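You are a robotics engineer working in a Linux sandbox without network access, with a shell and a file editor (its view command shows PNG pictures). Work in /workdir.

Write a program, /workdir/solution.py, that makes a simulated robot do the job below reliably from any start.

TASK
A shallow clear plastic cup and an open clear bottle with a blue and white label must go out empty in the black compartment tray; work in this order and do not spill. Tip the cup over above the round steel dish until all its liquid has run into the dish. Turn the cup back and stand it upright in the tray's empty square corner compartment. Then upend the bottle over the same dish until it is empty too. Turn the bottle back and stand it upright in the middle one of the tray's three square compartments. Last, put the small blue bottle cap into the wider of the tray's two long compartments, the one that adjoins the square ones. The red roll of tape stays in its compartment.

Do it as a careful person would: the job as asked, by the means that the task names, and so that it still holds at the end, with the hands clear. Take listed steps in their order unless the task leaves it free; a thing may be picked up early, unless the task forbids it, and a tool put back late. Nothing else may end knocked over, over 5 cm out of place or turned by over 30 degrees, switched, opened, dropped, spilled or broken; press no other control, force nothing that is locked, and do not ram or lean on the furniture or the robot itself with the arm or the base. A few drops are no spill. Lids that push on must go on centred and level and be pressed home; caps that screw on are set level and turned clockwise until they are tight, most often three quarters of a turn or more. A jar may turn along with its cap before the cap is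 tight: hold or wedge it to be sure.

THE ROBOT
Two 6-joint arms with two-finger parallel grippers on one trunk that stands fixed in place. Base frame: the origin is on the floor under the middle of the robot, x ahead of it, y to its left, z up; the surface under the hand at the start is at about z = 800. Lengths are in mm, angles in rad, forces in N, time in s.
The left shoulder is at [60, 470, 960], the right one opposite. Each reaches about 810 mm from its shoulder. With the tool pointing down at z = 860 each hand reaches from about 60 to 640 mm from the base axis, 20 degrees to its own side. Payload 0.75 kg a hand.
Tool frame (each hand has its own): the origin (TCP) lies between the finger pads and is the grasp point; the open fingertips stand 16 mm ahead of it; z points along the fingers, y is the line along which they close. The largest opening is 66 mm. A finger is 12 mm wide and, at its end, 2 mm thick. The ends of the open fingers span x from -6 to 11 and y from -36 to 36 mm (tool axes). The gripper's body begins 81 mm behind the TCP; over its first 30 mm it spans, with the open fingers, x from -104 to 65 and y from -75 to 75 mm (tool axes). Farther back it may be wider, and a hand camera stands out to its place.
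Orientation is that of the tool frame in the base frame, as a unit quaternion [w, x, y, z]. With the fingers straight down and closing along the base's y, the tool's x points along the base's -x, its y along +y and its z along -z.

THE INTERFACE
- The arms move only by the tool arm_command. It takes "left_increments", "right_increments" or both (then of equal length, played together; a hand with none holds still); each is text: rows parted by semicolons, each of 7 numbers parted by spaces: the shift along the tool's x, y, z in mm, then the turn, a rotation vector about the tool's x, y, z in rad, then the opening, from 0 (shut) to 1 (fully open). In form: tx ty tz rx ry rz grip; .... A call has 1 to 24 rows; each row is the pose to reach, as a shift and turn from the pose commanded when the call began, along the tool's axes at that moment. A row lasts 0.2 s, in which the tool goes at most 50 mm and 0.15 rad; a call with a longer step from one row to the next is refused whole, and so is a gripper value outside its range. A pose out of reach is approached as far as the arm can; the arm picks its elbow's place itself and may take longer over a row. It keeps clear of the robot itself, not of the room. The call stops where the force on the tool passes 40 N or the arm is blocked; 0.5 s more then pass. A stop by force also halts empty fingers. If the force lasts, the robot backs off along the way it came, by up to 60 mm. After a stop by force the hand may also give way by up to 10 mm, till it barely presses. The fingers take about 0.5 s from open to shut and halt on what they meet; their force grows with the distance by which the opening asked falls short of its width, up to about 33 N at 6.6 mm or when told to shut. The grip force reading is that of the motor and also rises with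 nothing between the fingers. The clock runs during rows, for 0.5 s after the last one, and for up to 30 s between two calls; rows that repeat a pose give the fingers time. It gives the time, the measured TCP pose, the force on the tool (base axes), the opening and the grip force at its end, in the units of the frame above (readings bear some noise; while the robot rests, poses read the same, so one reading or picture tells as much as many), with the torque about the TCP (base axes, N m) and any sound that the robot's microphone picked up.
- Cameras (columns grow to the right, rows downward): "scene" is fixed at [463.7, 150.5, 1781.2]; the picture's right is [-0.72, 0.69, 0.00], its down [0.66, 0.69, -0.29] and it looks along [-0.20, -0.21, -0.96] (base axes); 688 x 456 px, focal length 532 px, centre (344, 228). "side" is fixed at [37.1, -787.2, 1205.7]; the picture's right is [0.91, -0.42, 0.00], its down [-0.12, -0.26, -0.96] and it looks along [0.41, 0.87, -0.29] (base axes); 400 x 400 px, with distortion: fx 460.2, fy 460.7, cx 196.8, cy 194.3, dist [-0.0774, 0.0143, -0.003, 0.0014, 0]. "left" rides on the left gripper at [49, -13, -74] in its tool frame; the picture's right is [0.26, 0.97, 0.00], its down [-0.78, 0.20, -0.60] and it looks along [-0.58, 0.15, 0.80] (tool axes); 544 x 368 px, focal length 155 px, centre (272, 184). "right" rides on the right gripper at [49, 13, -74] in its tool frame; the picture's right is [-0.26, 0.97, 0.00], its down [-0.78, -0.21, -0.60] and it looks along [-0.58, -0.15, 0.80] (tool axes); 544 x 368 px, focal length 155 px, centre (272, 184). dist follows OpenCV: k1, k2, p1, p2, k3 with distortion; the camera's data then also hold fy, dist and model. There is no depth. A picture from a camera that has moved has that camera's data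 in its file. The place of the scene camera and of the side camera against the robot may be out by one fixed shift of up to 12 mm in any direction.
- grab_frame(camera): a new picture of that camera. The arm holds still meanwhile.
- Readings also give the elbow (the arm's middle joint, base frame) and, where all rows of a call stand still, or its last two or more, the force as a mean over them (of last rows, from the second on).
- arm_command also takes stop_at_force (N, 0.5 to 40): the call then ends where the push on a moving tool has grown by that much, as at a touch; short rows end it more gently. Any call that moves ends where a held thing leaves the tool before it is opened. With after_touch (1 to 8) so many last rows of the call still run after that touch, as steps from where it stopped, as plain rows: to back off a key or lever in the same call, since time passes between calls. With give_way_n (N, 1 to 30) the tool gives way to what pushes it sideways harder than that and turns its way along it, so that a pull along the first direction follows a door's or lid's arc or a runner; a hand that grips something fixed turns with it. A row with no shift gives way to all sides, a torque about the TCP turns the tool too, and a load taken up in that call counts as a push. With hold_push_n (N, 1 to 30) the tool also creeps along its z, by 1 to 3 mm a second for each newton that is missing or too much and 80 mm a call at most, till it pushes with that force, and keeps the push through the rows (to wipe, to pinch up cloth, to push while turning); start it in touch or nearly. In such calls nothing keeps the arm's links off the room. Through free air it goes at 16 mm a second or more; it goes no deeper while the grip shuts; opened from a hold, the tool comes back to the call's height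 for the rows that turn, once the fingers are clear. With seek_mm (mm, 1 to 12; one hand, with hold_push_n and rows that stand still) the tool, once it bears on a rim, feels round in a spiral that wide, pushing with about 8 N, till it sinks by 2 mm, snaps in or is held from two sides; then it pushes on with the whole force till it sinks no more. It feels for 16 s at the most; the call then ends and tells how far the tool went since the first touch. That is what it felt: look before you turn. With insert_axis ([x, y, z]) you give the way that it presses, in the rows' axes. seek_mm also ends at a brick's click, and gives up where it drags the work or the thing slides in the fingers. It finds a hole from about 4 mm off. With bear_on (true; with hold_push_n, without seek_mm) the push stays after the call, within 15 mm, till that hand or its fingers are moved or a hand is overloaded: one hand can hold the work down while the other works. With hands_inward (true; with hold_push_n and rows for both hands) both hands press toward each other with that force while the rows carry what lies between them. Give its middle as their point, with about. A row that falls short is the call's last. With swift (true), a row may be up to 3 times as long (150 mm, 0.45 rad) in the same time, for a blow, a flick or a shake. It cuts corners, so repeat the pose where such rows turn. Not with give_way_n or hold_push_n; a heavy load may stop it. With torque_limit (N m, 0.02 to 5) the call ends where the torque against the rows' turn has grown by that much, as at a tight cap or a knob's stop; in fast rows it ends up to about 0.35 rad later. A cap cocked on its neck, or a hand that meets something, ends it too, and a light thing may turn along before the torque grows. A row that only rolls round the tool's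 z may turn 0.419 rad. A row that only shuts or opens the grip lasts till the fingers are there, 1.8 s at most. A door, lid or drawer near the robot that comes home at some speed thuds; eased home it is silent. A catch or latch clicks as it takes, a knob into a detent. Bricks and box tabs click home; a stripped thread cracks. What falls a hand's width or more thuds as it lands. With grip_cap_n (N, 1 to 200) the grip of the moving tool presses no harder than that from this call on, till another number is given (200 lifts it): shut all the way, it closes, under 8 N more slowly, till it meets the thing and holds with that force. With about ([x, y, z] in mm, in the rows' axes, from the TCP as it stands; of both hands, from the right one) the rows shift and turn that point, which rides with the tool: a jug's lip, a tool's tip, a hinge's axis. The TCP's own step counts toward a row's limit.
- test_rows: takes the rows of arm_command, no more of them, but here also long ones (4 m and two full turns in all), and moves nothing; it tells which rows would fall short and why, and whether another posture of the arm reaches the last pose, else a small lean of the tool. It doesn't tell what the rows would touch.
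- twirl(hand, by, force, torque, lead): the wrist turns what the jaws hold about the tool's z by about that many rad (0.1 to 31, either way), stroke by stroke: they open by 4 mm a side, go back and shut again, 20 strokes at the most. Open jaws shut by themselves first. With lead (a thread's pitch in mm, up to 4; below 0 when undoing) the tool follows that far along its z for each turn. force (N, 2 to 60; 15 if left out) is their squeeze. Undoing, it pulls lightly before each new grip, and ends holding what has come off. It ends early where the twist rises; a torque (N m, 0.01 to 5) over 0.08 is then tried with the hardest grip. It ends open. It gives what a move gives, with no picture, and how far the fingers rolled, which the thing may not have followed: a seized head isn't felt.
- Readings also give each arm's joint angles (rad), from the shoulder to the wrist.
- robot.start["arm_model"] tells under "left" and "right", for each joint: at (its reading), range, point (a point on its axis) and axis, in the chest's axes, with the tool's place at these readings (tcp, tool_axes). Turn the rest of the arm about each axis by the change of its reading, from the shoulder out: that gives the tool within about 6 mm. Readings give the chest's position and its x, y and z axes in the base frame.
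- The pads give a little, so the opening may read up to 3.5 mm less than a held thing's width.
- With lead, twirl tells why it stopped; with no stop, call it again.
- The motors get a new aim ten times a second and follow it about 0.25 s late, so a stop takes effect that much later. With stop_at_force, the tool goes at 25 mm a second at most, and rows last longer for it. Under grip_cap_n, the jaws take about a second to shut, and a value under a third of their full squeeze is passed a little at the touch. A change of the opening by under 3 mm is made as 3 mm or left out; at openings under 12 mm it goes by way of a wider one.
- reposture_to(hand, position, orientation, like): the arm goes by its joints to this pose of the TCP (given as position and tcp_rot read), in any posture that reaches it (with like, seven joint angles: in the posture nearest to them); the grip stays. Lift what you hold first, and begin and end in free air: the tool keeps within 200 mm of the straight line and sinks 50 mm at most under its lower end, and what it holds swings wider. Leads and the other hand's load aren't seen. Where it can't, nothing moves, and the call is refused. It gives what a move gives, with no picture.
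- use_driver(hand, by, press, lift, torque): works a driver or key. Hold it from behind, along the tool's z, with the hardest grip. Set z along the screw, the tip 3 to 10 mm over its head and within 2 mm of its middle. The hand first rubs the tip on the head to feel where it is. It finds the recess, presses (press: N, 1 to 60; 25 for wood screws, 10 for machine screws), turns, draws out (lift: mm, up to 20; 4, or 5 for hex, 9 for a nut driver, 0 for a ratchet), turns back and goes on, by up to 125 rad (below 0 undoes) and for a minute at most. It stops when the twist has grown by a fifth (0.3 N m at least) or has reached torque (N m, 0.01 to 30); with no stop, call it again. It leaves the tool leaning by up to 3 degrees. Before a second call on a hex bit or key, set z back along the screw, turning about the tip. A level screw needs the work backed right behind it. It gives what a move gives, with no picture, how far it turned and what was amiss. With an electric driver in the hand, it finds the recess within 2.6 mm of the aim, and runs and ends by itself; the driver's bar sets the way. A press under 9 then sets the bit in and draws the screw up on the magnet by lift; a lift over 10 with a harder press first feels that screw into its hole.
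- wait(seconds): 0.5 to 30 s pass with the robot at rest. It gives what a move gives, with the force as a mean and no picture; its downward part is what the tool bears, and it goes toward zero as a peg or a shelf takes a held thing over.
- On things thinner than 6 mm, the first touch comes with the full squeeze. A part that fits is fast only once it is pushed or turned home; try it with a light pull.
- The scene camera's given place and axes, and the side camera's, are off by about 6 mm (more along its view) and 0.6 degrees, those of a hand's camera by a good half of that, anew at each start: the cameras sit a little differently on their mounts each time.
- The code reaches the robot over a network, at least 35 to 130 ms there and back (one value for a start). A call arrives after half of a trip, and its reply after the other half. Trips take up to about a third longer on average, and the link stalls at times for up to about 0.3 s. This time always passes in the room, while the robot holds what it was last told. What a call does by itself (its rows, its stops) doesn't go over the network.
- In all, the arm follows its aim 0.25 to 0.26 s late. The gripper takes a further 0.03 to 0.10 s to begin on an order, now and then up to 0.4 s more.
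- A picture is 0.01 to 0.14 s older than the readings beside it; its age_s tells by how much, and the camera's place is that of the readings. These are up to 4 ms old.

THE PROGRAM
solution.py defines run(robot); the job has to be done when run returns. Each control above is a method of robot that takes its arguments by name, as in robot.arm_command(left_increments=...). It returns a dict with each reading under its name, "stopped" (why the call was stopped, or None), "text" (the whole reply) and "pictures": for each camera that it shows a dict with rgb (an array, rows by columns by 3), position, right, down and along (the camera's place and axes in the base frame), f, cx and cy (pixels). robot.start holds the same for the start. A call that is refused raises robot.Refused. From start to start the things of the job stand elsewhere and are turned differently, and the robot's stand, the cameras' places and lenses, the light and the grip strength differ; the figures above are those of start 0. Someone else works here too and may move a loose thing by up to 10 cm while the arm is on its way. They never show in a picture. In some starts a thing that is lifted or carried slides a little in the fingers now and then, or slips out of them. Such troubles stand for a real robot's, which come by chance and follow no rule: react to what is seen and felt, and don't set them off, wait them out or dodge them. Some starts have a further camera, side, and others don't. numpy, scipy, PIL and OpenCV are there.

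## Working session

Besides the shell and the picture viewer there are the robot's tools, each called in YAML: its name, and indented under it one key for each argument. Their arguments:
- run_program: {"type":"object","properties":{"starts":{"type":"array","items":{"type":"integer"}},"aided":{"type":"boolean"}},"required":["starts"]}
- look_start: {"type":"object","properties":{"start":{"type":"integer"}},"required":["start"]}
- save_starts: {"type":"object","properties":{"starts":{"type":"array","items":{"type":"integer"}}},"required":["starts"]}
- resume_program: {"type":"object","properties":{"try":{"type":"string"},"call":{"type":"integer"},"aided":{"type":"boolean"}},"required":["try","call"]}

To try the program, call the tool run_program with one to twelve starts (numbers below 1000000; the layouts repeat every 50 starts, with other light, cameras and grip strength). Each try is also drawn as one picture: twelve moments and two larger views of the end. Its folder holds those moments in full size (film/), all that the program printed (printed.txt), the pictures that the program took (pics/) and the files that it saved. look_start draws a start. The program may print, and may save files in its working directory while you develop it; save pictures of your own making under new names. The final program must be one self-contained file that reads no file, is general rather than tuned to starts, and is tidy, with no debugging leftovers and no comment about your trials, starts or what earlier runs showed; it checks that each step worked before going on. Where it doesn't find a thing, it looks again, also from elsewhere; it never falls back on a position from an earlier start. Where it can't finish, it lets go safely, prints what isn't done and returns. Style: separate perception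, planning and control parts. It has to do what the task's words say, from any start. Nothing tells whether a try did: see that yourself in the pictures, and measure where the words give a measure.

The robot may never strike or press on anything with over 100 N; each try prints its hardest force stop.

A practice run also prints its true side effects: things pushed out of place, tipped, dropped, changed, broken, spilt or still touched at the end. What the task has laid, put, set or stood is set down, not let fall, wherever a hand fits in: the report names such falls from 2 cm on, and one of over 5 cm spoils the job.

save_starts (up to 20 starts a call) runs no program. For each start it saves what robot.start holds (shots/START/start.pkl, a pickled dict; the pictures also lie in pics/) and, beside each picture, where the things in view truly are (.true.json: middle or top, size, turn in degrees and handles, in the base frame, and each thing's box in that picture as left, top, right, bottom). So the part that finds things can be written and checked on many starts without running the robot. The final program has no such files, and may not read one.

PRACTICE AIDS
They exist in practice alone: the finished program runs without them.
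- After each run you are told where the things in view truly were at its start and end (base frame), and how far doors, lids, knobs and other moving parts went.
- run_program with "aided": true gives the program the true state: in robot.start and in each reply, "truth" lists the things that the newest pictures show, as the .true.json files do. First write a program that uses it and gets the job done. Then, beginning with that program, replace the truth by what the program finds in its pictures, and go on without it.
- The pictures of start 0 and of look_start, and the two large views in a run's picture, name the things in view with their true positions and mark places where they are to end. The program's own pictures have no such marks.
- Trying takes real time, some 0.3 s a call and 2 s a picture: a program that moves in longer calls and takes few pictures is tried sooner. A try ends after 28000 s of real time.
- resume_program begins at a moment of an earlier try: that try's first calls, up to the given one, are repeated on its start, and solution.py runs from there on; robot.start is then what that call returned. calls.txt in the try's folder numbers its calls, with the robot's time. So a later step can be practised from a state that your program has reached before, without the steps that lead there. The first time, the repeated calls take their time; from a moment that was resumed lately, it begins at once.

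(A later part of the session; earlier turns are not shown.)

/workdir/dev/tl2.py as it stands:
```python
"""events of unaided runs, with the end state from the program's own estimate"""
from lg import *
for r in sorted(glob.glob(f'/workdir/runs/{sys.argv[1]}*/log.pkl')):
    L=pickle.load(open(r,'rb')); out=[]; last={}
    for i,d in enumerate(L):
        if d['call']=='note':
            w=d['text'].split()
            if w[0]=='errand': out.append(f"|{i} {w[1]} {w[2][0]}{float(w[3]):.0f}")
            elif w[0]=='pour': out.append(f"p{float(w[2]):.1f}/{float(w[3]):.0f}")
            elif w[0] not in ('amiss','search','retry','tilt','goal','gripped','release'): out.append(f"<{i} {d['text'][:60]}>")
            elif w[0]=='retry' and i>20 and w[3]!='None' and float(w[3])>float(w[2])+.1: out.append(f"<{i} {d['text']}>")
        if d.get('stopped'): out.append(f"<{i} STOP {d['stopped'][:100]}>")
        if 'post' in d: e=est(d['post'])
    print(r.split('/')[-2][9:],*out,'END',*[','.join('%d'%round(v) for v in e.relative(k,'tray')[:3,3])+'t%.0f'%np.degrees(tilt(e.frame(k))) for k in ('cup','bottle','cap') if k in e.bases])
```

run_program:
  starts: [427,429,430,431,432,433,435,436,438,439,413,422]

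```text
start 427: the program ran to its end; ended at 397 s after 190 calls; force stops 0; side effects: none; picture: runs/053_start427/film.png
truly, at the start (base frame, mm): clear scrap cup middle [308.0, 215.0, 816.0], turned -33.0 degrees; steel dish middle [345.0, 67.0, 818.0], turned -173.0 degrees; tray top [297.0, -56.0, 804.0], turned -90.0 degrees; alcohol bottle middle [469.0, 271.0, 874.0], turned 2.0 degrees; tray top [297.0, -130.0, 804.0], turned -90.0 degrees; lid middle [440.0, 110.0, 808.0], turned -90.0 degrees; tray top [356.0, -130.0, 804.0], turned -90.0 degrees; parts tray middle [335.0, -130.0, 817.0], turned -90.0 degrees; insulating tape middle [297.0, -204.0, 813.0], turned -90.0 degrees; pitch stick middle [573.0, 367.0, 851.0], turned to 0.0 degrees (shut -26.0, open 26.0); flight battery middle [535.0, 150.0, 814.0], turned -90.0 degrees; throttle stick middle [564.0, 453.0, 849.0], turned to -26.0 degrees (shut -26.0, open 26.0); radio transmitter middle [569.0, 410.0, 818.0], turned -90.0 degrees; blue battery plug middle [535.0, 22.0, 804.0], turned 0.0 degrees; red lead of the blue battery middle [546.0, 75.0, 804.0]; black lead of the blue battery middle [556.0, 75.0, 803.0]
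truly, at the end (base frame, mm): clear scrap cup middle [297.0, -53.0, 822.0], turned 128.0 degrees; steel dish middle [345.0, 67.0, 818.0], turned -172.0 degrees; tray top [298.0, -54.0, 804.0], turned -90.0 degrees; alcohol bottle middle [300.0, -129.0, 878.0], turned -41.0 degrees; tray top [298.0, -128.0, 804.0], turned -90.0 degrees; lid middle [354.0, -202.0, 812.0], turned -38.0 degrees; tray top [357.0, -129.0, 804.0], turned -90.0 degrees; tail tricopter motor middle [577.0, -433.0, 866.0], turned to -0.0 degrees (shut 0.0, open 360.0); throttle stick middle [564.0, 453.0, 849.0], turned to -26.0 degrees (shut -26.0, open 26.0); flight battery middle [440.0, -610.0, 814.0], turned -90.0 degrees; clockwise spare propeller middle [340.0, -610.0, 803.0], turned -78.0 degrees; pitch stick middle [573.0, 367.0, 851.0], turned to 0.0 degrees (shut -26.0, open 26.0); anticlockwise spare propeller middle [280.0, -610.0, 803.0], turned -96.0 degrees; radio transmitter middle [569.0, 410.0, 818.0], turned -90.0 degrees; circuit board middle [515.0, 580.0, 804.0], turned -90.0 degrees; flight battery middle [540.0, -610.0, 814.0], turned -90.0 degrees
truly, parts that move: pitch stick turns from -26 (shut) to 26 (open) degrees: 0 at the start, 0 to 0 on the way, 0 at the end; throttle stick turns from -26 (shut) to 26 (open) degrees: -26 at the start, -26 to -26 on the way, -26 at the end; tail tricopter motor turns from 0 (shut) to 360 (open) degrees: -0 at the start, -0 to -0 on the way, -0 at the end; right tricopter motor turns from 0 (shut) to 360 (open) degrees: -0 at the start, -0 to -0 on the way, -0 at the end; arming switch slides from 0 (shut) to 10 (open) mm: 0 at the start, 0 to 0 on the way, 0 at the end; beeper switch slides from 0 (shut) to 10 (open) mm: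 0 at the start, 0 to 0 on the way, 0 at the end; radio power switch slides from 0 (shut) to 10 (open) mm: 0 at the start, 0 to 0 on the way, 0 at the end; front left motor turns from 0 (shut) to 360 (open) degrees: -0 at the start, -0 to -0 on the way, -0 at the end
Done.

start 429: the program ran to its end; ended at 404 s after 194 calls; force stops 0; side effects: none; picture: runs/053_start429/film.png
truly, at the start (base frame, mm): clear scrap cup middle [268.0, 372.0, 816.0], turned -63.0 degrees; steel dish middle [341.0, 71.0, 818.0], turned 82.0 degrees; tray top [297.0, -56.0, 804.0], turned -90.0 degrees; alcohol bottle middle [387.0, 259.0, 874.0], turned 25.0 degrees; tray top [297.0, -130.0, 804.0], turned -90.0 degrees; lid middle [440.0, 110.0, 808.0], turned -90.0 degrees; tray top [356.0, -130.0, 804.0], turned -90.0 degrees; parts tray middle [335.0, -130.0, 817.0], turned -90.0 degrees; insulating tape middle [297.0, -204.0, 813.0], turned -90.0 degrees; blue battery plug middle [535.0, 21.0, 804.0], turned 0.0 degrees; red lead of the blue battery middle [546.0, 75.0, 804.0]; black lead of the blue battery middle [556.0, 75.0, 803.0]; flight battery middle [535.0, 150.0, 814.0], turned -90.0 degrees; radio transmitter middle [569.0, 410.0, 818.0], turned -90.0 degrees; right tricopter motor middle [610.0, -179.0, 822.0], turned to -0.0 degrees (shut 0.0, open 360.0); thin bamboo skewer middle [649.0, -55.0, 809.0], turned 131.0 degrees
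truly, at the end (base frame, mm): clear scrap cup middle [297.0, -53.0, 824.0], turned 20.0 degrees; steel dish middle [341.0, 71.0, 818.0], turned 82.0 degrees; tray top [298.0, -55.0, 804.0], turned -90.0 degrees; alcohol bottle middle [297.0, -129.0, 878.0], turned 93.0 degrees; tray top [297.0, -129.0, 804.0], turned -90.0 degrees; lid middle [354.0, -187.0, 812.0], turned 15.0 degrees; tray top [357.0, -129.0, 804.0], turned -90.0 degrees; tail tricopter motor middle [577.0, -433.0, 866.0], turned to -0.0 degrees (shut 0.0, open 360.0); flight battery middle [440.0, -610.0, 814.0], turned -90.0 degrees; clockwise spare propeller middle [340.0, -610.0, 803.0], turned -78.0 degrees; anticlockwise spare propeller middle [280.0, -610.0, 803.0], turned -96.0 degrees; radio transmitter middle [569.0, 410.0, 818.0], turned -90.0 degrees; stubby screwdriver middle [410.0, 670.0, 816.0], turned -110.0 degrees; flight battery middle [540.0, -610.0, 814.0], turned -90.0 degrees; red lead of the purple battery middle [451.0, -685.0, 804.0]; black lead of the purple battery middle [461.0, -685.0, 803.0]
truly, parts that move: right tricopter motor turns from 0 (shut) to 360 (open) degrees: -0 at the start, -0 to -0 on the way, -0 at the end; tail tricopter motor turns from 0 (shut) to 360 (open) degrees: -0 at the start, -0 to -0 on the way, -0 at the end; pitch stick turns from -26 (shut) to 26 (open) degrees: 0 at the start, 0 to 0 on the way, 0 at the end; front left motor turns from 0 (shut) to 360 (open) degrees: -0 at the start, -0 to -0 on the way, -0 at the end; flight camera turns from 0 (shut) to 50 (open) degrees: 17 at the start, 17 to 17 on the way, 17 at the end; arming switch slides from 0 (shut) to 10 (open) mm: 0 at the start, 0 to 0 on the way, 0 at the end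; beeper switch slides from 0 (shut) to 10 (open) mm: 0 at the start, 0 to 0 on the way, 0 at the end
Done.

start 430: the program ran to its end; ended at 357 s after 167 calls; force stops 0; side effects: none; picture: runs/053_start430/film.png
truly, at the start (base frame, mm): clear scrap cup middle [323.0, 216.0, 816.0], turned -142.0 degrees; steel dish middle [356.0, -8.0, 818.0], turned -144.0 degrees; tray top [347.0, -156.0, 804.0], turned -90.0 degrees; alcohol bottle middle [458.0, 138.0, 874.0], turned 108.0 degrees; tray top [347.0, -230.0, 804.0], turned -90.0 degrees; lid middle [490.0, 10.0, 808.0], turned -90.0 degrees; tray top [406.0, -230.0, 804.0], turned -90.0 degrees; parts tray middle [385.0, -230.0, 817.0], turned -90.0 degrees; insulating tape middle [347.0, -304.0, 813.0], turned -90.0 degrees; blue battery plug middle [585.0, -79.0, 804.0], turned 0.0 degrees; flight battery middle [585.0, 50.0, 814.0], turned -90.0 degrees; arming switch middle [579.0, 270.0, 840.0], slid to 0.0 (shut 0.0, open 10.0); red lead of the blue battery middle [596.0, -25.0, 804.0]; black lead of the blue battery middle [606.0, -25.0, 803.0]; pitch stick middle [623.0, 267.0, 851.0], turned to 0.0 degrees (shut -26.0, open 26.0)
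truly, at the end (base frame, mm): clear scrap cup middle [346.0, -153.0, 822.0], turned -77.0 degrees; steel dish middle [356.0, -8.0, 818.0], turned -144.0 degrees; tray top [348.0, -155.0, 804.0], turned -90.0 degrees; alcohol bottle middle [350.0, -226.0, 878.0], turned 82.0 degrees; tray top [348.0, -229.0, 804.0], turned -90.0 degrees; lid middle [406.0, -157.0, 812.0], turned 41.0 degrees; tray top [407.0, -229.0, 804.0], turned -90.0 degrees; stubby screwdriver middle [460.0, 570.0, 816.0], turned -110.0 degrees; marker pen middle [330.0, 610.0, 809.0], turned -80.0 degrees; insulating tape middle [348.0, -303.0, 813.0], turned -90.0 degrees; tail tricopter motor middle [627.0, -533.0, 866.0], turned to -0.0 degrees (shut 0.0, open 360.0); circuit board middle [565.0, 480.0, 804.0], turned -90.0 degrees; throttle stick middle [614.0, 353.0, 849.0], turned to -26.0 degrees (shut -26.0, open 26.0); arming switch middle [579.0, 270.0, 840.0], slid to 0.0 (shut 0.0, open 10.0); anticlockwise spare propeller middle [330.0, -710.0, 803.0], turned -96.0 degrees; clockwise spare propeller middle [390.0, -710.0, 803.0], turned -78.0 degrees
truly, parts that move: arming switch slides from 0 (shut) to 10 (open) mm: 0 at the start, 0 to 0 on the way, 0 at the end; pitch stick turns from -26 (shut) to 26 (open) degrees: 0 at the start, 0 to 0 on the way, 0 at the end; tail tricopter motor turns from 0 (shut) to 360 (open) degrees: -0 at the start, -0 to -0 on the way, -0 at the end; throttle stick turns from -26 (shut) to 26 (open) degrees: -26 at the start, -26 to -26 on the way, -26 at the end; right tricopter motor turns from 0 (shut) to 360 (open) degrees: -0 at the start, -0 to -0 on the way, -0 at the end; front left motor turns from 0 (shut) to 360 (open) degrees: -0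 at the start, -0 to -0 on the way, -0 at the end; flight camera turns from 0 (shut) to 50 (open) degrees: 17 at the start, 17 to 17 on the way, 17 at the end
Done.

start 431: the program ran to its end; ended at 402 s after 191 calls; force stops 0; side effects: none; picture: runs/053_start431/film.png
truly, at the start (base frame, mm): clear scrap cup middle [350.0, 371.0, 816.0], turned -66.0 degrees; steel dish middle [325.0, 91.0, 818.0], turned 26.0 degrees; tray top [297.0, -56.0, 804.0], turned -90.0 degrees; alcohol bottle middle [442.0, 46.0, 874.0], turned 89.0 degrees; tray top [297.0, -130.0, 804.0], turned -90.0 degrees; lid middle [440.0, 110.0, 808.0], turned -90.0 degrees; tray top [356.0, -130.0, 804.0], turned -90.0 degrees; parts tray middle [335.0, -130.0, 817.0], turned -90.0 degrees; insulating tape middle [297.0, -204.0, 813.0], turned -90.0 degrees; blue battery plug middle [535.0, 21.0, 804.0], turned 0.0 degrees; flight battery middle [535.0, 150.0, 814.0], turned -90.0 degrees; red lead of the blue battery middle [546.0, 75.0, 804.0]; black lead of the blue battery middle [556.0, 75.0, 803.0]; right tricopter motor middle [610.0, -179.0, 822.0], turned to -0.0 degrees (shut 0.0, open 360.0)
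truly, at the end (base frame, mm): clear scrap cup middle [296.0, -54.0, 822.0], turned 77.0 degrees; steel dish middle [325.0, 91.0, 818.0], turned 26.0 degrees; tray top [297.0, -56.0, 804.0], turned -90.0 degrees; alcohol bottle middle [298.0, -130.0, 878.0], turned 83.0 degrees; lid middle [354.0, -189.0, 812.0], turned 30.0 degrees; tray top [357.0, -130.0, 804.0], turned -90.0 degrees; tail tricopter motor middle [577.0, -433.0, 866.0], turned to -0.0 degrees (shut 0.0, open 360.0); arming switch middle [529.0, 370.0, 840.0], slid to 0.0 (shut 0.0, open 10.0); flight battery middle [440.0, -610.0, 814.0], turned -90.0 degrees; clockwise spare propeller middle [340.0, -610.0, 803.0], turned -78.0 degrees; anticlockwise spare propeller middle [280.0, -610.0, 803.0], turned -96.0 degrees; radio transmitter middle [569.0, 410.0, 818.0], turned -90.0 degrees; stubby screwdriver middle [410.0, 670.0, 816.0], turned -110.0 degrees; flight battery middle [540.0, -610.0, 814.0], turned -90.0 degrees; red lead of the purple battery middle [451.0, -685.0, 804.0]; black lead of the purple battery middle [461.0, -685.0, 803.0]
truly, parts that move: right tricopter motor turns from 0 (shut) to 360 (open) degrees: -0 at the start, -0 to -0 on the way, -0 at the end; tail tricopter motor turns from 0 (shut) to 360 (open) degrees: -0 at the start, -0 to -0 on the way, -0 at the end; arming switch slides from 0 (shut) to 10 (open) mm: 0 at the start, 0 to 0 on the way, 0 at the end; throttle stick turns from -26 (shut) to 26 (open) degrees: -26 at the start, -26 to -26 on the way, -26 at the end; beeper switch slides from 0 (shut) to 10 (open) mm: 0 at the start, 0 to 0 on the way, 0 at the end; front left motor turns from 0 (shut) to 360 (open) degrees: -0 at the start, -0 to -0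 on the way, -0 at the end; flight camera turns from 0 (shut) to 50 (open) degrees: 17 at the start, 17 to 17 on the way, 17 at the end
Done.

start 432: the program ran to its end; ended at 339 s after 153 calls; force stops 0; side effects: none; picture: runs/053_start432/film.png
truly, at the start (base frame, mm): clear scrap cup middle [323.0, 331.0, 816.0], turned 49.0 degrees; steel dish middle [300.0, 39.0, 818.0], turned -74.0 degrees; tray top [297.0, -106.0, 804.0], turned -90.0 degrees; alcohol bottle middle [424.0, 176.0, 874.0], turned -138.0 degrees; tray top [297.0, -180.0, 804.0], turned -90.0 degrees; lid middle [440.0, 60.0, 808.0], turned -90.0 degrees; tray top [356.0, -180.0, 804.0], turned -90.0 degrees; parts tray middle [335.0, -180.0, 817.0], turned -90.0 degrees; insulating tape middle [297.0, -254.0, 813.0], turned -90.0 degrees; flight battery middle [535.0, 100.0, 814.0], turned -90.0 degrees; blue battery plug middle [535.0, -29.0, 804.0], turned 0.0 degrees; red lead of the blue battery middle [546.0, 25.0, 804.0]; black lead of the blue battery middle [556.0, 25.0, 803.0]; pitch stick middle [573.0, 317.0, 851.0], turned to 0.0 degrees (shut -26.0, open 26.0); right tricopter motor middle [610.0, -229.0, 822.0], turned to -0.0 degrees (shut 0.0, open 360.0)
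truly, at the end (base frame, mm): clear scrap cup middle [298.0, -104.0, 825.0], turned 163.0 degrees; steel dish middle [300.0, 39.0, 818.0], turned -74.0 degrees; tray top [298.0, -105.0, 804.0], turned -90.0 degrees; alcohol bottle middle [299.0, -177.0, 878.0], turned -168.0 degrees; tray top [297.0, -179.0, 804.0], turned -90.0 degrees; lid middle [353.0, -239.0, 812.0], turned 36.0 degrees; tray top [357.0, -179.0, 804.0], turned -90.0 degrees; tail tricopter motor middle [577.0, -483.0, 866.0], turned to -0.0 degrees (shut 0.0, open 360.0); throttle stick middle [564.0, 403.0, 849.0], turned to -26.0 degrees (shut -26.0, open 26.0); stubby screwdriver middle [410.0, 620.0, 816.0], turned -110.0 degrees; circuit board middle [515.0, 530.0, 804.0], turned -90.0 degrees; flight battery middle [440.0, -660.0, 814.0], turned -90.0 degrees; pitch stick middle [573.0, 317.0, 851.0], turned to 0.0 degrees (shut -26.0, open 26.0); clockwise spare propeller middle [340.0, -660.0, 803.0], turned -78.0 degrees; radio transmitter middle [569.0, 360.0, 818.0], turned -90.0 degrees; anticlockwise spare propeller middle [280.0, -660.0, 803.0], turned -96.0 degrees
truly, parts that move: pitch stick turns from -26 (shut) to 26 (open) degrees: 0 at the start, 0 to 0 on the way, 0 at the end; right tricopter motor turns from 0 (shut) to 360 (open) degrees: -0 at the start, -0 to -0 on the way, -0 at the end; tail tricopter motor turns from 0 (shut) to 360 (open) degrees: -0 at the start, -0 to -0 on the way, -0 at the end; throttle stick turns from -26 (shut) to 26 (open) degrees: -26 at the start, -26 to -26 on the way, -26 at the end; arming switch slides from 0 (shut) to 10 (open) mm: 0 at the start, 0 to 0 on the way, 0 at the end; radio power switch slides from 0 (shut) to 10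 (open) mm: 0 at the start, 0 to 0 on the way, 0 at the end; front left motor turns from 0 (shut) to 360 (open) degrees: -0 at the start, -0 to -0 on the way, -0 at the end; flight camera turns from 0 (shut) to 50 (open) degrees: 17 at the start, 17 to 17 on the way, 17 at the end
Done.

start 433: the program ran to its end; ended at 437 s after 219 calls; force stops 0; side effects: none; picture: runs/053_start433/film.png
truly, at the start (base frame, mm): clear scrap cup middle [439.0, 232.0, 816.0], turned -137.0 degrees; steel dish middle [305.0, 63.0, 818.0], turned 3.0 degrees; tray top [297.0, -56.0, 804.0], turned -90.0 degrees; alcohol bottle middle [301.0, 170.0, 874.0], turned 90.0 degrees; tray top [297.0, -130.0, 804.0], turned -90.0 degrees; lid middle [440.0, 110.0, 808.0], turned -90.0 degrees; tray top [356.0, -130.0, 804.0], turned -90.0 degrees; parts tray middle [335.0, -130.0, 817.0], turned -90.0 degrees; insulating tape middle [297.0, -204.0, 813.0], turned -90.0 degrees; arming switch middle [529.0, 370.0, 840.0], slid to 0.0 (shut 0.0, open 10.0); flight battery middle [535.0, 150.0, 814.0], turned -90.0 degrees; pitch stick middle [573.0, 367.0, 851.0], turned to 0.0 degrees (shut -26.0, open 26.0); beeper switch middle [529.0, 460.0, 840.0], slid to 0.0 (shut 0.0, open 10.0); radio power switch middle [577.0, 415.0, 840.0], slid to 0.0 (shut 0.0, open 10.0); red lead of the blue battery middle [546.0, 75.0, 804.0]; radio transmitter middle [569.0, 410.0, 818.0], turned -90.0 degrees
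truly, at the end (base frame, mm): clear scrap cup middle [298.0, -53.0, 825.0], turned -70.0 degrees; steel dish middle [305.0, 63.0, 818.0], turned 3.0 degrees; tray top [298.0, -55.0, 804.0], turned -90.0 degrees; alcohol bottle middle [298.0, -124.0, 878.0], turned 78.0 degrees; tray top [298.0, -129.0, 804.0], turned -90.0 degrees; lid middle [355.0, -188.0, 812.0], turned 37.0 degrees; tray top [357.0, -129.0, 804.0], turned -90.0 degrees; beeper switch middle [529.0, 460.0, 840.0], slid to 0.0 (shut 0.0, open 10.0); throttle stick middle [564.0, 453.0, 849.0], turned to -26.0 degrees (shut -26.0, open 26.0); arming switch middle [529.0, 370.0, 840.0], slid to 0.0 (shut 0.0, open 10.0); tail tricopter motor middle [577.0, -433.0, 866.0], turned to -0.0 degrees (shut 0.0, open 360.0); flight battery middle [440.0, -610.0, 814.0], turned -90.0 degrees; pitch stick middle [573.0, 367.0, 851.0], turned to 0.0 degrees (shut -26.0, open 26.0); radio power switch middle [577.0, 415.0, 840.0], slid to 0.0 (shut 0.0, open 10.0); clockwise spare propeller middle [340.0, -610.0, 803.0], turned -78.0 degrees; anticlockwise spare propeller middle [280.0, -610.0, 803.0], turned -96.0 degrees
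truly, parts that move: arming switch slides from 0 (shut) to 10 (open) mm: 0 at the start, 0 to 0 on the way, 0 at the end; pitch stick turns from -26 (shut) to 26 (open) degrees: 0 at the start, 0 to 0 on the way, 0 at the end; beeper switch slides from 0 (shut) to 10 (open) mm: 0 at the start, 0 to 0 on the way, 0 at the end; radio power switch slides from 0 (shut) to 10 (open) mm: 0 at the start, 0 to 0 on the way, 0 at the end; tail tricopter motor turns from 0 (shut) to 360 (open) degrees: -0 at the start, -0 to -0 on the way, -0 at the end; throttle stick turns from -26 (shut) to 26 (open) degrees: -26 at the start, -26 to -26 on the way, -26 at the end; front left motor turns from 0 (shut) to 360 (open) degrees: -0 at the start, -0 to -0 on the way, -0 at the end; right tricopter motor turns from 0 (shut) to 360 (open) degrees: -0 at the start, -0 to -0 on the way, -0 at the end
Done.

start 435: the program ran to its end; ended at 413 s after 194 calls; force stops 0; side effects: none; picture: runs/053_start435/film.png
truly, at the start (base frame, mm): clear scrap cup middle [414.0, 311.0, 816.0], turned -63.0 degrees; steel dish middle [355.0, 50.0, 818.0], turned -90.0 degrees; tray top [297.0, -56.0, 804.0], turned -90.0 degrees; alcohol bottle middle [286.0, 161.0, 874.0], turned -171.0 degrees; tray top [297.0, -130.0, 804.0], turned -90.0 degrees; lid middle [440.0, 110.0, 808.0], turned -90.0 degrees; tray top [356.0, -130.0, 804.0], turned -90.0 degrees; parts tray middle [335.0, -130.0, 817.0], turned -90.0 degrees; insulating tape middle [297.0, -204.0, 813.0], turned -90.0 degrees; flight battery middle [535.0, 150.0, 814.0], turned -90.0 degrees; red lead of the blue battery middle [546.0, 75.0, 804.0]; arming switch middle [529.0, 370.0, 840.0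], slid to 0.0 (shut 0.0, open 10.0); black lead of the blue battery middle [556.0, 75.0, 803.0]; blue battery plug middle [535.0, 21.0, 804.0], turned 0.0 degrees; pitch stick middle [573.0, 367.0, 851.0], turned to 0.0 degrees (shut -26.0, open 26.0); right tricopter motor middle [610.0, -179.0, 822.0], turned to -0.0 degrees (shut 0.0, open 360.0)
truly, at the end (base frame, mm): clear scrap cup middle [297.0, -53.0, 822.0], turned 103.0 degrees; steel dish middle [355.0, 50.0, 818.0], turned -90.0 degrees; tray top [298.0, -55.0, 804.0], turned -90.0 degrees; alcohol bottle middle [295.0, -127.0, 878.0], turned 175.0 degrees; tray top [298.0, -129.0, 804.0], turned -90.0 degrees; lid middle [355.0, -189.0, 812.0], turned -33.0 degrees; tray top [357.0, -129.0, 804.0], turned -90.0 degrees; tail tricopter motor middle [577.0, -433.0, 866.0], turned to -0.0 degrees (shut 0.0, open 360.0); beeper switch middle [529.0, 460.0, 840.0], slid to 0.0 (shut 0.0, open 10.0); throttle stick middle [564.0, 453.0, 849.0], turned to -26.0 degrees (shut -26.0, open 26.0); flight battery middle [440.0, -610.0, 814.0], turned -90.0 degrees; arming switch middle [529.0, 370.0, 840.0], slid to 0.0 (shut 0.0, open 10.0); clockwise spare propeller middle [340.0, -610.0, 803.0], turned -78.0 degrees; anticlockwise spare propeller middle [280.0, -610.0, 803.0], turned -96.0 degrees; radio power switch middle [577.0, 415.0, 840.0], slid to 0.0 (shut 0.0, open 10.0); pitch stick middle [573.0, 367.0, 851.0], turned to 0.0 degrees (shut -26.0, open 26.0)
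truly, parts that move: arming switch slides from 0 (shut) to 10 (open) mm: 0 at the start, 0 to 0 on the way, 0 at the end; pitch stick turns from -26 (shut) to 26 (open) degrees: 0 at the start, 0 to 0 on the way, 0 at the end; right tricopter motor turns from 0 (shut) to 360 (open) degrees: -0 at the start, -0 to -0 on the way, -0 at the end; beeper switch slides from 0 (shut) to 10 (open) mm: 0 at the start, 0 to 0 on the way, 0 at the end; throttle stick turns from -26 (shut) to 26 (open) degrees: -26 at the start, -26 to -26 on the way, -26 at the end; radio power switch slides from 0 (shut) to 10 (open) mm: 0 at the start, 0 to 0 on the way, 0 at the end; flight camera turns from 0 (shut) to 50 (open) degrees: 17 at the start, 17 to 17 on the way, 17 at the end; front left motor turns from 0 (shut) to 360 (open) degrees: -0 at the start, -0 to -0 on the way, -0 at the end
Done.

start 436: the program ran to its end; ended at 333 s after 158 calls; force stops 0; side effects: none; picture: runs/053_start436/film.png
truly, at the start (base frame, mm): clear scrap cup middle [388.0, 274.0, 816.0], turned 34.0 degrees; steel dish middle [409.0, -25.0, 818.0], turned 179.0 degrees; tray top [347.0, -156.0, 804.0], turned -90.0 degrees; alcohol bottle middle [459.0, 150.0, 874.0], turned 124.0 degrees; tray top [347.0, -230.0, 804.0], turned -90.0 degrees; lid middle [490.0, 10.0, 808.0], turned -90.0 degrees; tray top [406.0, -230.0, 804.0], turned -90.0 degrees; parts tray middle [385.0, -230.0, 817.0], turned -90.0 degrees; insulating tape middle [347.0, -304.0, 813.0], turned -90.0 degrees; flight battery middle [585.0, 50.0, 814.0], turned -90.0 degrees; blue battery plug middle [585.0, -79.0, 804.0], turned 0.0 degrees; arming switch middle [579.0, 270.0, 840.0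], slid to 0.0 (shut 0.0, open 10.0); red lead of the blue battery middle [596.0, -25.0, 804.0]; black lead of the blue battery middle [606.0, -25.0, 803.0]; pitch stick middle [623.0, 267.0, 851.0], turned to 0.0 degrees (shut -26.0, open 26.0)
truly, at the end (base frame, mm): clear scrap cup middle [348.0, -152.0, 824.0], turned 123.0 degrees; steel dish middle [409.0, -25.0, 818.0], turned 179.0 degrees; tray top [348.0, -155.0, 804.0], turned -90.0 degrees; alcohol bottle middle [351.0, -228.0, 878.0], turned 91.0 degrees; tray top [348.0, -229.0, 804.0], turned -90.0 degrees; lid middle [404.0, -156.0, 812.0], turned 56.0 degrees; tray top [407.0, -229.0, 804.0], turned -90.0 degrees; stubby screwdriver middle [460.0, 570.0, 816.0], turned -110.0 degrees; marker pen middle [330.0, 610.0, 809.0], turned -80.0 degrees; insulating tape middle [348.0, -303.0, 813.0], turned -90.0 degrees; beeper switch middle [579.0, 360.0, 840.0], slid to 0.0 (shut 0.0, open 10.0); tail tricopter motor middle [627.0, -533.0, 866.0], turned to -0.0 degrees (shut 0.0, open 360.0); circuit board middle [565.0, 480.0, 804.0], turned -90.0 degrees; throttle stick middle [614.0, 353.0, 849.0], turned to -26.0 degrees (shut -26.0, open 26.0); parts tray middle [386.0, -229.0, 817.0], turned -90.0 degrees; arming switch middle [579.0, 270.0, 840.0], slid to 0.0 (shut 0.0, open 10.0)
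truly, parts that move: arming switch slides from 0 (shut) to 10 (open) mm: 0 at the start, 0 to 0 on the way, 0 at the end; pitch stick turns from -26 (shut) to 26 (open) degrees: 0 at the start, 0 to 0 on the way, 0 at the end; tail tricopter motor turns from 0 (shut) to 360 (open) degrees: -0 at the start, -0 to -0 on the way, -0 at the end; beeper switch slides from 0 (shut) to 10 (open) mm: 0 at the start, 0 to 0 on the way, 0 at the end; throttle stick turns from -26 (shut) to 26 (open) degrees: -26 at the start, -26 to -26 on the way, -26 at the end; radio power switch slides from 0 (shut) to 10 (open) mm: 0 at the start, 0 to 0 on the way, 0 at the end; flight camera turns from 0 (shut) to 50 (open) degrees: 17 at the start, 17 to 17 on the way, 17 at the end; front left motor turns from 0 (shut) to 360 (open) degrees: -0 at the start, -0 to -0 on the way, -0 at the end
Done.

start 438: the program ran to its end; ended at 347 s after 161 calls; force stops 0; side effects: none; picture: runs/053_start438/film.png
truly, at the start (base frame, mm): clear scrap cup middle [360.0, 328.0, 816.0], turned 57.0 degrees; steel dish middle [304.0, 8.0, 818.0], turned -89.0 degrees; tray top [297.0, -106.0, 804.0], turned -90.0 degrees; alcohol bottle middle [469.0, 171.0, 874.0], turned -82.0 degrees; tray top [297.0, -180.0, 804.0], turned -90.0 degrees; lid middle [440.0, 60.0, 808.0], turned -90.0 degrees; tray top [356.0, -180.0, 804.0], turned -90.0 degrees; parts tray middle [335.0, -180.0, 817.0], turned -90.0 degrees; insulating tape middle [297.0, -254.0, 813.0], turned -90.0 degrees; blue battery plug middle [535.0, -29.0, 804.0], turned 0.0 degrees; arming switch middle [529.0, 320.0, 840.0], slid to 0.0 (shut 0.0, open 10.0); flight battery middle [535.0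, 100.0, 814.0], turned -90.0 degrees; red lead of the blue battery middle [546.0, 25.0, 804.0]; pitch stick middle [573.0, 317.0, 851.0], turned to 0.0 degrees (shut -26.0, open 26.0); black lead of the blue battery middle [556.0, 25.0, 803.0]; beeper switch middle [529.0, 410.0, 840.0], slid to 0.0 (shut 0.0, open 10.0)
truly, at the end (base frame, mm): clear scrap cup middle [297.0, -103.0, 822.0], turned -180.0 degrees; steel dish middle [304.0, 8.0, 818.0], turned -89.0 degrees; tray top [298.0, -105.0, 804.0], turned -90.0 degrees; alcohol bottle middle [296.0, -177.0, 878.0], turned -115.0 degrees; tray top [298.0, -179.0, 804.0], turned -90.0 degrees; lid middle [356.0, -238.0, 812.0], turned 34.0 degrees; tray top [357.0, -179.0, 804.0], turned -90.0 degrees; tail tricopter motor middle [577.0, -483.0, 866.0], turned to -0.0 degrees (shut 0.0, open 360.0); beeper switch middle [529.0, 410.0, 840.0], slid to 0.0 (shut 0.0, open 10.0); throttle stick middle [564.0, 403.0, 849.0], turned to -26.0 degrees (shut -26.0, open 26.0); stubby screwdriver middle [410.0, 620.0, 816.0], turned -110.0 degrees; circuit board middle [515.0, 530.0, 804.0], turned -90.0 degrees; arming switch middle [529.0, 320.0, 840.0], slid to 0.0 (shut 0.0, open 10.0); radio power switch middle [577.0, 365.0, 840.0], slid to 0.0 (shut 0.0, open 10.0); flight battery middle [440.0, -660.0, 814.0], turned -90.0 degrees; pitch stick middle [573.0, 317.0, 851.0], turned to 0.0 degrees (shut -26.0, open 26.0)
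truly, parts that move: arming switch slides from 0 (shut) to 10 (open) mm: 0 at the start, 0 to 0 on the way, 0 at the end; pitch stick turns from -26 (shut) to 26 (open) degrees: 0 at the start, 0 to 0 on the way, 0 at the end; beeper switch slides from 0 (shut) to 10 (open) mm: 0 at the start, 0 to 0 on the way, 0 at the end; tail tricopter motor turns from 0 (shut) to 360 (open) degrees: -0 at the start, -0 to -0 on the way, -0 at the end; throttle stick turns from -26 (shut) to 26 (open) degrees: -26 at the start, -26 to -26 on the way, -26 at the end; radio power switch slides from 0 (shut) to 10 (open) mm: 0 at the start, 0 to 0 on the way, 0 at the end; right tricopter motor turns from 0 (shut) to 360 (open) degrees: -0 at the start, -0 to -0 on the way, -0 at the end; front left motor turns from 0 (shut) to 360 (open) degrees: -0 at the start, -0 to -0 on the way, -0 at the end
Done.

start 439: the program ran to its end; ended at 356 s after 168 calls; force stops 0; side effects: none; picture: runs/053_start439/film.png
truly, at the start (base frame, mm): clear scrap cup middle [281.0, 253.0, 816.0], turned -29.0 degrees; steel dish middle [275.0, -21.0, 818.0], turned 166.0 degrees; tray top [297.0, -156.0, 804.0], turned -90.0 degrees; alcohol bottle middle [438.0, 111.0, 874.0], turned 65.0 degrees; tray top [297.0, -230.0, 804.0], turned -90.0 degrees; lid middle [440.0, 10.0, 808.0], turned -90.0 degrees; tray top [356.0, -230.0, 804.0], turned -90.0 degrees; parts tray middle [335.0, -230.0, 817.0], turned -90.0 degrees; insulating tape middle [297.0, -304.0, 813.0], turned -90.0 degrees; flight battery middle [535.0, 50.0, 814.0], turned -90.0 degrees; red lead of the blue battery middle [546.0, -25.0, 804.0]; blue battery plug middle [535.0, -79.0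, 804.0], turned 0.0 degrees; black lead of the blue battery middle [556.0, -25.0, 803.0]; pitch stick middle [573.0, 267.0, 851.0], turned to 0.0 degrees (shut -26.0, open 26.0); beeper switch middle [529.0, 360.0, 840.0], slid to 0.0 (shut 0.0, open 10.0); radio power switch middle [577.0, 315.0, 840.0], slid to 0.0 (shut 0.0, open 10.0)
truly, at the end (base frame, mm): clear scrap cup middle [298.0, -153.0, 822.0], turned 77.0 degrees; steel dish middle [275.0, -21.0, 818.0], turned 166.0 degrees; tray top [299.0, -155.0, 804.0], turned -90.0 degrees; alcohol bottle middle [295.0, -225.0, 878.0], turned 160.0 degrees; tray top [298.0, -229.0, 804.0], turned -90.0 degrees; lid middle [355.0, -288.0, 812.0], turned 37.0 degrees; tray top [358.0, -229.0, 804.0], turned -90.0 degrees; stubby screwdriver middle [410.0, 570.0, 816.0], turned -110.0 degrees; tail tricopter motor middle [577.0, -533.0, 866.0], turned to -0.0 degrees (shut 0.0, open 360.0); beeper switch middle [529.0, 360.0, 840.0], slid to 0.0 (shut 0.0, open 10.0); circuit board middle [515.0, 480.0, 804.0], turned -90.0 degrees; throttle stick middle [564.0, 353.0, 849.0], turned to -26.0 degrees (shut -26.0, open 26.0); marker pen middle [280.0, 610.0, 809.0], turned -80.0 degrees; insulating tape middle [298.0, -303.0, 813.0], turned -90.0 degrees; radio power switch middle [577.0, 315.0, 840.0], slid to 0.0 (shut 0.0, open 10.0); pitch stick middle [573.0, 267.0, 851.0], turned to 0.0 degrees (shut -26.0, open 26.0)
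truly, parts that move: pitch stick turns from -26 (shut) to 26 (open) degrees: 0 at the start, 0 to 0 on the way, 0 at the end; beeper switch slides from 0 (shut) to 10 (open) mm: 0 at the start, 0 to 0 on the way, 0 at the end; radio power switch slides from 0 (shut) to 10 (open) mm: 0 at the start, 0 to 0 on the way, 0 at the end; tail tricopter motor turns from 0 (shut) to 360 (open) degrees: -0 at the start, -0 to -0 on the way, -0 at the end; throttle stick turns from -26 (shut) to 26 (open) degrees: -26 at the start, -26 to -26 on the way, -26 at the end; arming switch slides from 0 (shut) to 10 (open) mm: 0 at the start, 0 to 0 on the way, 0 at the end; right tricopter motor turns from 0 (shut) to 360 (open) degrees: -0 at the start, -0 to -0 on the way, -0 at the end; flight camera turns from 0 (shut) to 50 (open) degrees: 17 at the start, 17 to 17 on the way, 17 at the end
Done.

start 413: the program ran to its end; ended at 351 s after 162 calls; force stops 0; side effects: none; picture: runs/053_start413/film.png
truly, at the start (base frame, mm): clear scrap cup middle [284.0, 247.0, 816.0], turned 104.0 degrees; steel dish middle [309.0, -48.0, 818.0], turned -1.0 degrees; tray top [297.0, -156.0, 804.0], turned -90.0 degrees; alcohol bottle middle [280.0, 61.0, 874.0], turned -144.0 degrees; tray top [297.0, -230.0, 804.0], turned -90.0 degrees; lid middle [440.0, 10.0, 808.0], turned -90.0 degrees; tray top [356.0, -230.0, 804.0], turned -90.0 degrees; parts tray middle [335.0, -230.0, 817.0], turned -90.0 degrees; insulating tape middle [297.0, -304.0, 813.0], turned -90.0 degrees; flight battery middle [535.0, 50.0, 814.0], turned -90.0 degrees; blue battery plug middle [535.0, -78.0, 804.0], turned 0.0 degrees; arming switch middle [529.0, 270.0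, 840.0], slid to 0.0 (shut 0.0, open 10.0); red lead of the blue battery middle [546.0, -25.0, 804.0]; black lead of the blue battery middle [556.0, -25.0, 803.0]; right tricopter motor middle [610.0, -279.0, 822.0], turned to -0.0 degrees (shut 0.0, open 360.0); thin bamboo skewer middle [649.0, -154.0, 809.0], turned 131.0 degrees
truly, at the end (base frame, mm): clear scrap cup middle [298.0, -152.0, 825.0], turned -137.0 degrees; steel dish middle [309.0, -48.0, 818.0], turned -1.0 degrees; tray top [298.0, -154.0, 804.0], turned -90.0 degrees; alcohol bottle middle [294.0, -223.0, 878.0], turned -65.0 degrees; tray top [298.0, -228.0, 804.0], turned -90.0 degrees; lid middle [355.0, -288.0, 812.0], turned 41.0 degrees; tray top [357.0, -228.0, 804.0], turned -90.0 degrees; stubby screwdriver middle [410.0, 570.0, 816.0], turned -110.0 degrees; tail tricopter motor middle [577.0, -533.0, 866.0], turned to -0.0 degrees (shut 0.0, open 360.0); circuit board middle [515.0, 480.0, 804.0], turned -90.0 degrees; marker pen middle [280.0, 610.0, 809.0], turned -80.0 degrees; insulating tape middle [297.0, -302.0, 813.0], turned -90.0 degrees; arming switch middle [529.0, 270.0, 840.0], slid to 0.0 (shut 0.0, open 10.0); radio transmitter middle [569.0, 310.0, 818.0], turned -90.0 degrees; flight battery middle [440.0, -710.0, 814.0], turned -90.0 degrees; parts tray middle [336.0, -228.0, 817.0], turned -90.0 degrees
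truly, parts that move: arming switch slides from 0 (shut) to 10 (open) mm: 0 at the start, 0 to 0 on the way, 0 at the end; right tricopter motor turns from 0 (shut) to 360 (open) degrees: -0 at the start, -0 to -0 on the way, -0 at the end; pitch stick turns from -26 (shut) to 26 (open) degrees: 0 at the start, 0 to 0 on the way, 0 at the end; front left motor turns from 0 (shut) to 360 (open) degrees: -0 at the start, -0 to -0 on the way, -0 at the end; tail tricopter motor turns from 0 (shut) to 360 (open) degrees: -0 at the start, -0 to -0 on the way, -0 at the end; flight camera turns from 0 (shut) to 50 (open) degrees: 17 at the start, 17 to 17 on the way, 17 at the end
Done.

start 422: the program ran to its end; ended at 334 s after 161 calls; force stops 0; side effects: none; picture: runs/053_start422/film.png
truly, at the start (base frame, mm): clear scrap cup middle [364.0, 222.0, 816.0], turned 44.0 degrees; steel dish middle [355.0, 0.0, 818.0], turned -90.0 degrees; tray top [297.0, -106.0, 804.0], turned -90.0 degrees; alcohol bottle middle [304.0, 93.0, 874.0], turned 90.0 degrees; tray top [297.0, -180.0, 804.0], turned -90.0 degrees; lid middle [440.0, 60.0, 808.0], turned -90.0 degrees; tray top [356.0, -180.0, 804.0], turned -90.0 degrees; parts tray middle [335.0, -180.0, 817.0], turned -90.0 degrees; insulating tape middle [297.0, -254.0, 813.0], turned -90.0 degrees; blue battery plug middle [535.0, -29.0, 804.0], turned 0.0 degrees; flight battery middle [535.0, 100.0, 814.0], turned -90.0 degrees; right tricopter motor middle [610.0, -229.0, 822.0], turned to -0.0 degrees (shut 0.0, open 360.0); red lead of the blue battery middle [546.0, 25.0, 804.0]; black lead of the blue battery middle [556.0, 25.0, 803.0]; tricopter frame middle [699.0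, -355.0, 835.0], turned 180.0 degrees
truly, at the end (base frame, mm): clear scrap cup middle [297.0, -103.0, 822.0], turned -154.0 degrees; steel dish middle [355.0, 0.0, 818.0], turned -90.0 degrees; tray top [298.0, -105.0, 804.0], turned -90.0 degrees; alcohol bottle middle [297.0, -177.0, 878.0], turned 69.0 degrees; tray top [298.0, -179.0, 804.0], turned -90.0 degrees; lid middle [353.0, -239.0, 812.0], turned 35.0 degrees; tray top [357.0, -179.0, 804.0], turned -90.0 degrees; tail tricopter motor middle [577.0, -483.0, 866.0], turned to -0.0 degrees (shut 0.0, open 360.0); arming switch middle [529.0, 320.0, 840.0], slid to 0.0 (shut 0.0, open 10.0); flight battery middle [440.0, -660.0, 814.0], turned -90.0 degrees; pitch stick middle [573.0, 317.0, 851.0], turned to 0.0 degrees (shut -26.0, open 26.0); marker pen middle [280.0, 660.0, 809.0], turned -80.0 degrees; clockwise spare propeller middle [340.0, -660.0, 803.0], turned -78.0 degrees; radio transmitter middle [569.0, 360.0, 818.0], turned -90.0 degrees; anticlockwise spare propeller middle [280.0, -660.0, 803.0], turned -96.0 degrees; insulating tape middle [298.0, -253.0, 813.0], turned -90.0 degrees
truly, parts that move: right tricopter motor turns from 0 (shut) to 360 (open) degrees: -0 at the start, -0 to -0 on the way, -0 at the end; arming switch slides from 0 (shut) to 10 (open) mm: 0 at the start, 0 to 0 on the way, 0 at the end; pitch stick turns from -26 (shut) to 26 (open) degrees: 0 at the start, 0 to 0 on the way, 0 at the end; flight camera turns from 0 (shut) to 50 (open) degrees: 17 at the start, 17 to 17 on the way, 17 at the end; radio power switch slides from 0 (shut) to 10 (open) mm: 0 at the start, 0 to 0 on the way, 0 at the end; throttle stick turns from -26 (shut) to 26 (open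) degrees: -26 at the start, -26 to -26 on the way, -26 at the end; beeper switch slides from 0 (shut) to 10 (open) mm: 0 at the start, 0 to 0 on the way, 0 at the end; front left motor turns from 0 (shut) to 360 (open) degrees: -0 at the start, -0 to -0 on the way, -0 at the end
Done.
```

```bash
cd /workdir/dev; export OMP_NUM_THREADS=1 OPENBLAS_NUM_THREADS=1; python tl2.py 053 | cut -c1-330
```

```text
413 |14 cup l53 <41 retry cup 0.36 0.76 45 True> p3.4/115 |79 cup r90 <93 seat True 7.13 2.16> |98 bottle r23 p3.5/150 |159 cap r74 END -39,75,8t1 -42,5,4t0 20,-60,4t0
422 |14 cup l60 p3.5/103 |71 cup r90 <88 seat True 5.68 1.37> |93 bottle r23 p3.1/138 |152 cap r67 END -37,76,4t3 -37,1,4t0 18,-60,4t0
427 |14 cup l60 <37 retry dish 0.33 0.54 24 True> p0.9/115 |71 cup r90 <89 seat True 4.22 1.15> |95 bottle l23 p3.0/138 |150 cap l90 |192 cap r60 END -39,74,5t1 -36,0,4t0 18,-73,4t0
429 |14 cup l53 p1.1/115 |69 cup r90 <86 seat True 8.36 1.66> |92 bottle l23 p3.0/138 |155 cap l74 |197 cap r67 END -40,74,6t2 -39,-1,4t0 19,-59,4t0
430 |14 cup l45 p1.1/115 |75 cup r90 <91 seat True 5.06 2.25> |96 bottle r23 p3.1/139 |154 cap r60 END -40,75,5t1 -35,2,4t0 20,71,4t0
431 |14 cup l60 p0.9/115 |69 cup r90 <84 seat True 5.15 2.47> |90 bottle l23 p3.0/138 |146 cap l74 |183 cap r60 END -39,76,4t1 -38,-1,4t0 17,-60,4t0
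432 |14 cup l60 p0.9/115 |70 cup r90 <85 seat True 7.73 1.55> |90 bottle l23 p3.0/139 |143 cap r60 END -38,74,7t1 -37,3,4t0 17,-59,4t0
433 |14 cup l53 p2.1/115 |74 cup r90 <78 retry cup 0.45 0.82 11 False> <97 seat True 7.45 1.71> |103 bottle r23 p3.5/150 |166 cap l82 |219 cap r67 END -39,74,9t3 -39,4,4t0 19,-60,4t0
435 |14 cup l60 p1.6/115 |72 cup r90 <88 seat True 5.48 1.45> |94 bottle r23 p3.2/151 |152 cap l90 |193 cap r60 END -38,74,6t3 -39,2,4t0 19,-61,4t0
436 |14 cup l45 p1.2/115 |71 cup r90 <86 seat True 7.53 2.52> |91 bottle r12 p3.0/139 |148 cap r67 END -39,76,8t2 -35,0,4t0 17,72,4t0
438 |14 cup l60 p0.9/115 |69 cup r90 <85 seat True 6.15 2.19> |90 bottle l23 p3.0/139 |143 cap r60 END -38,74,5t1 -41,1,4t0 20,-59,4t0
439 |14 cup l53 p1.1/115 |73 cup r90 <91 seat True 5.85 1.88> |96 bottle r23 p3.0/139 <139 retry tray 0.57 0.71 7 False> |162 cap r74 END -40,72,7t6 -43,4,4t0 18,-60,4t0
```

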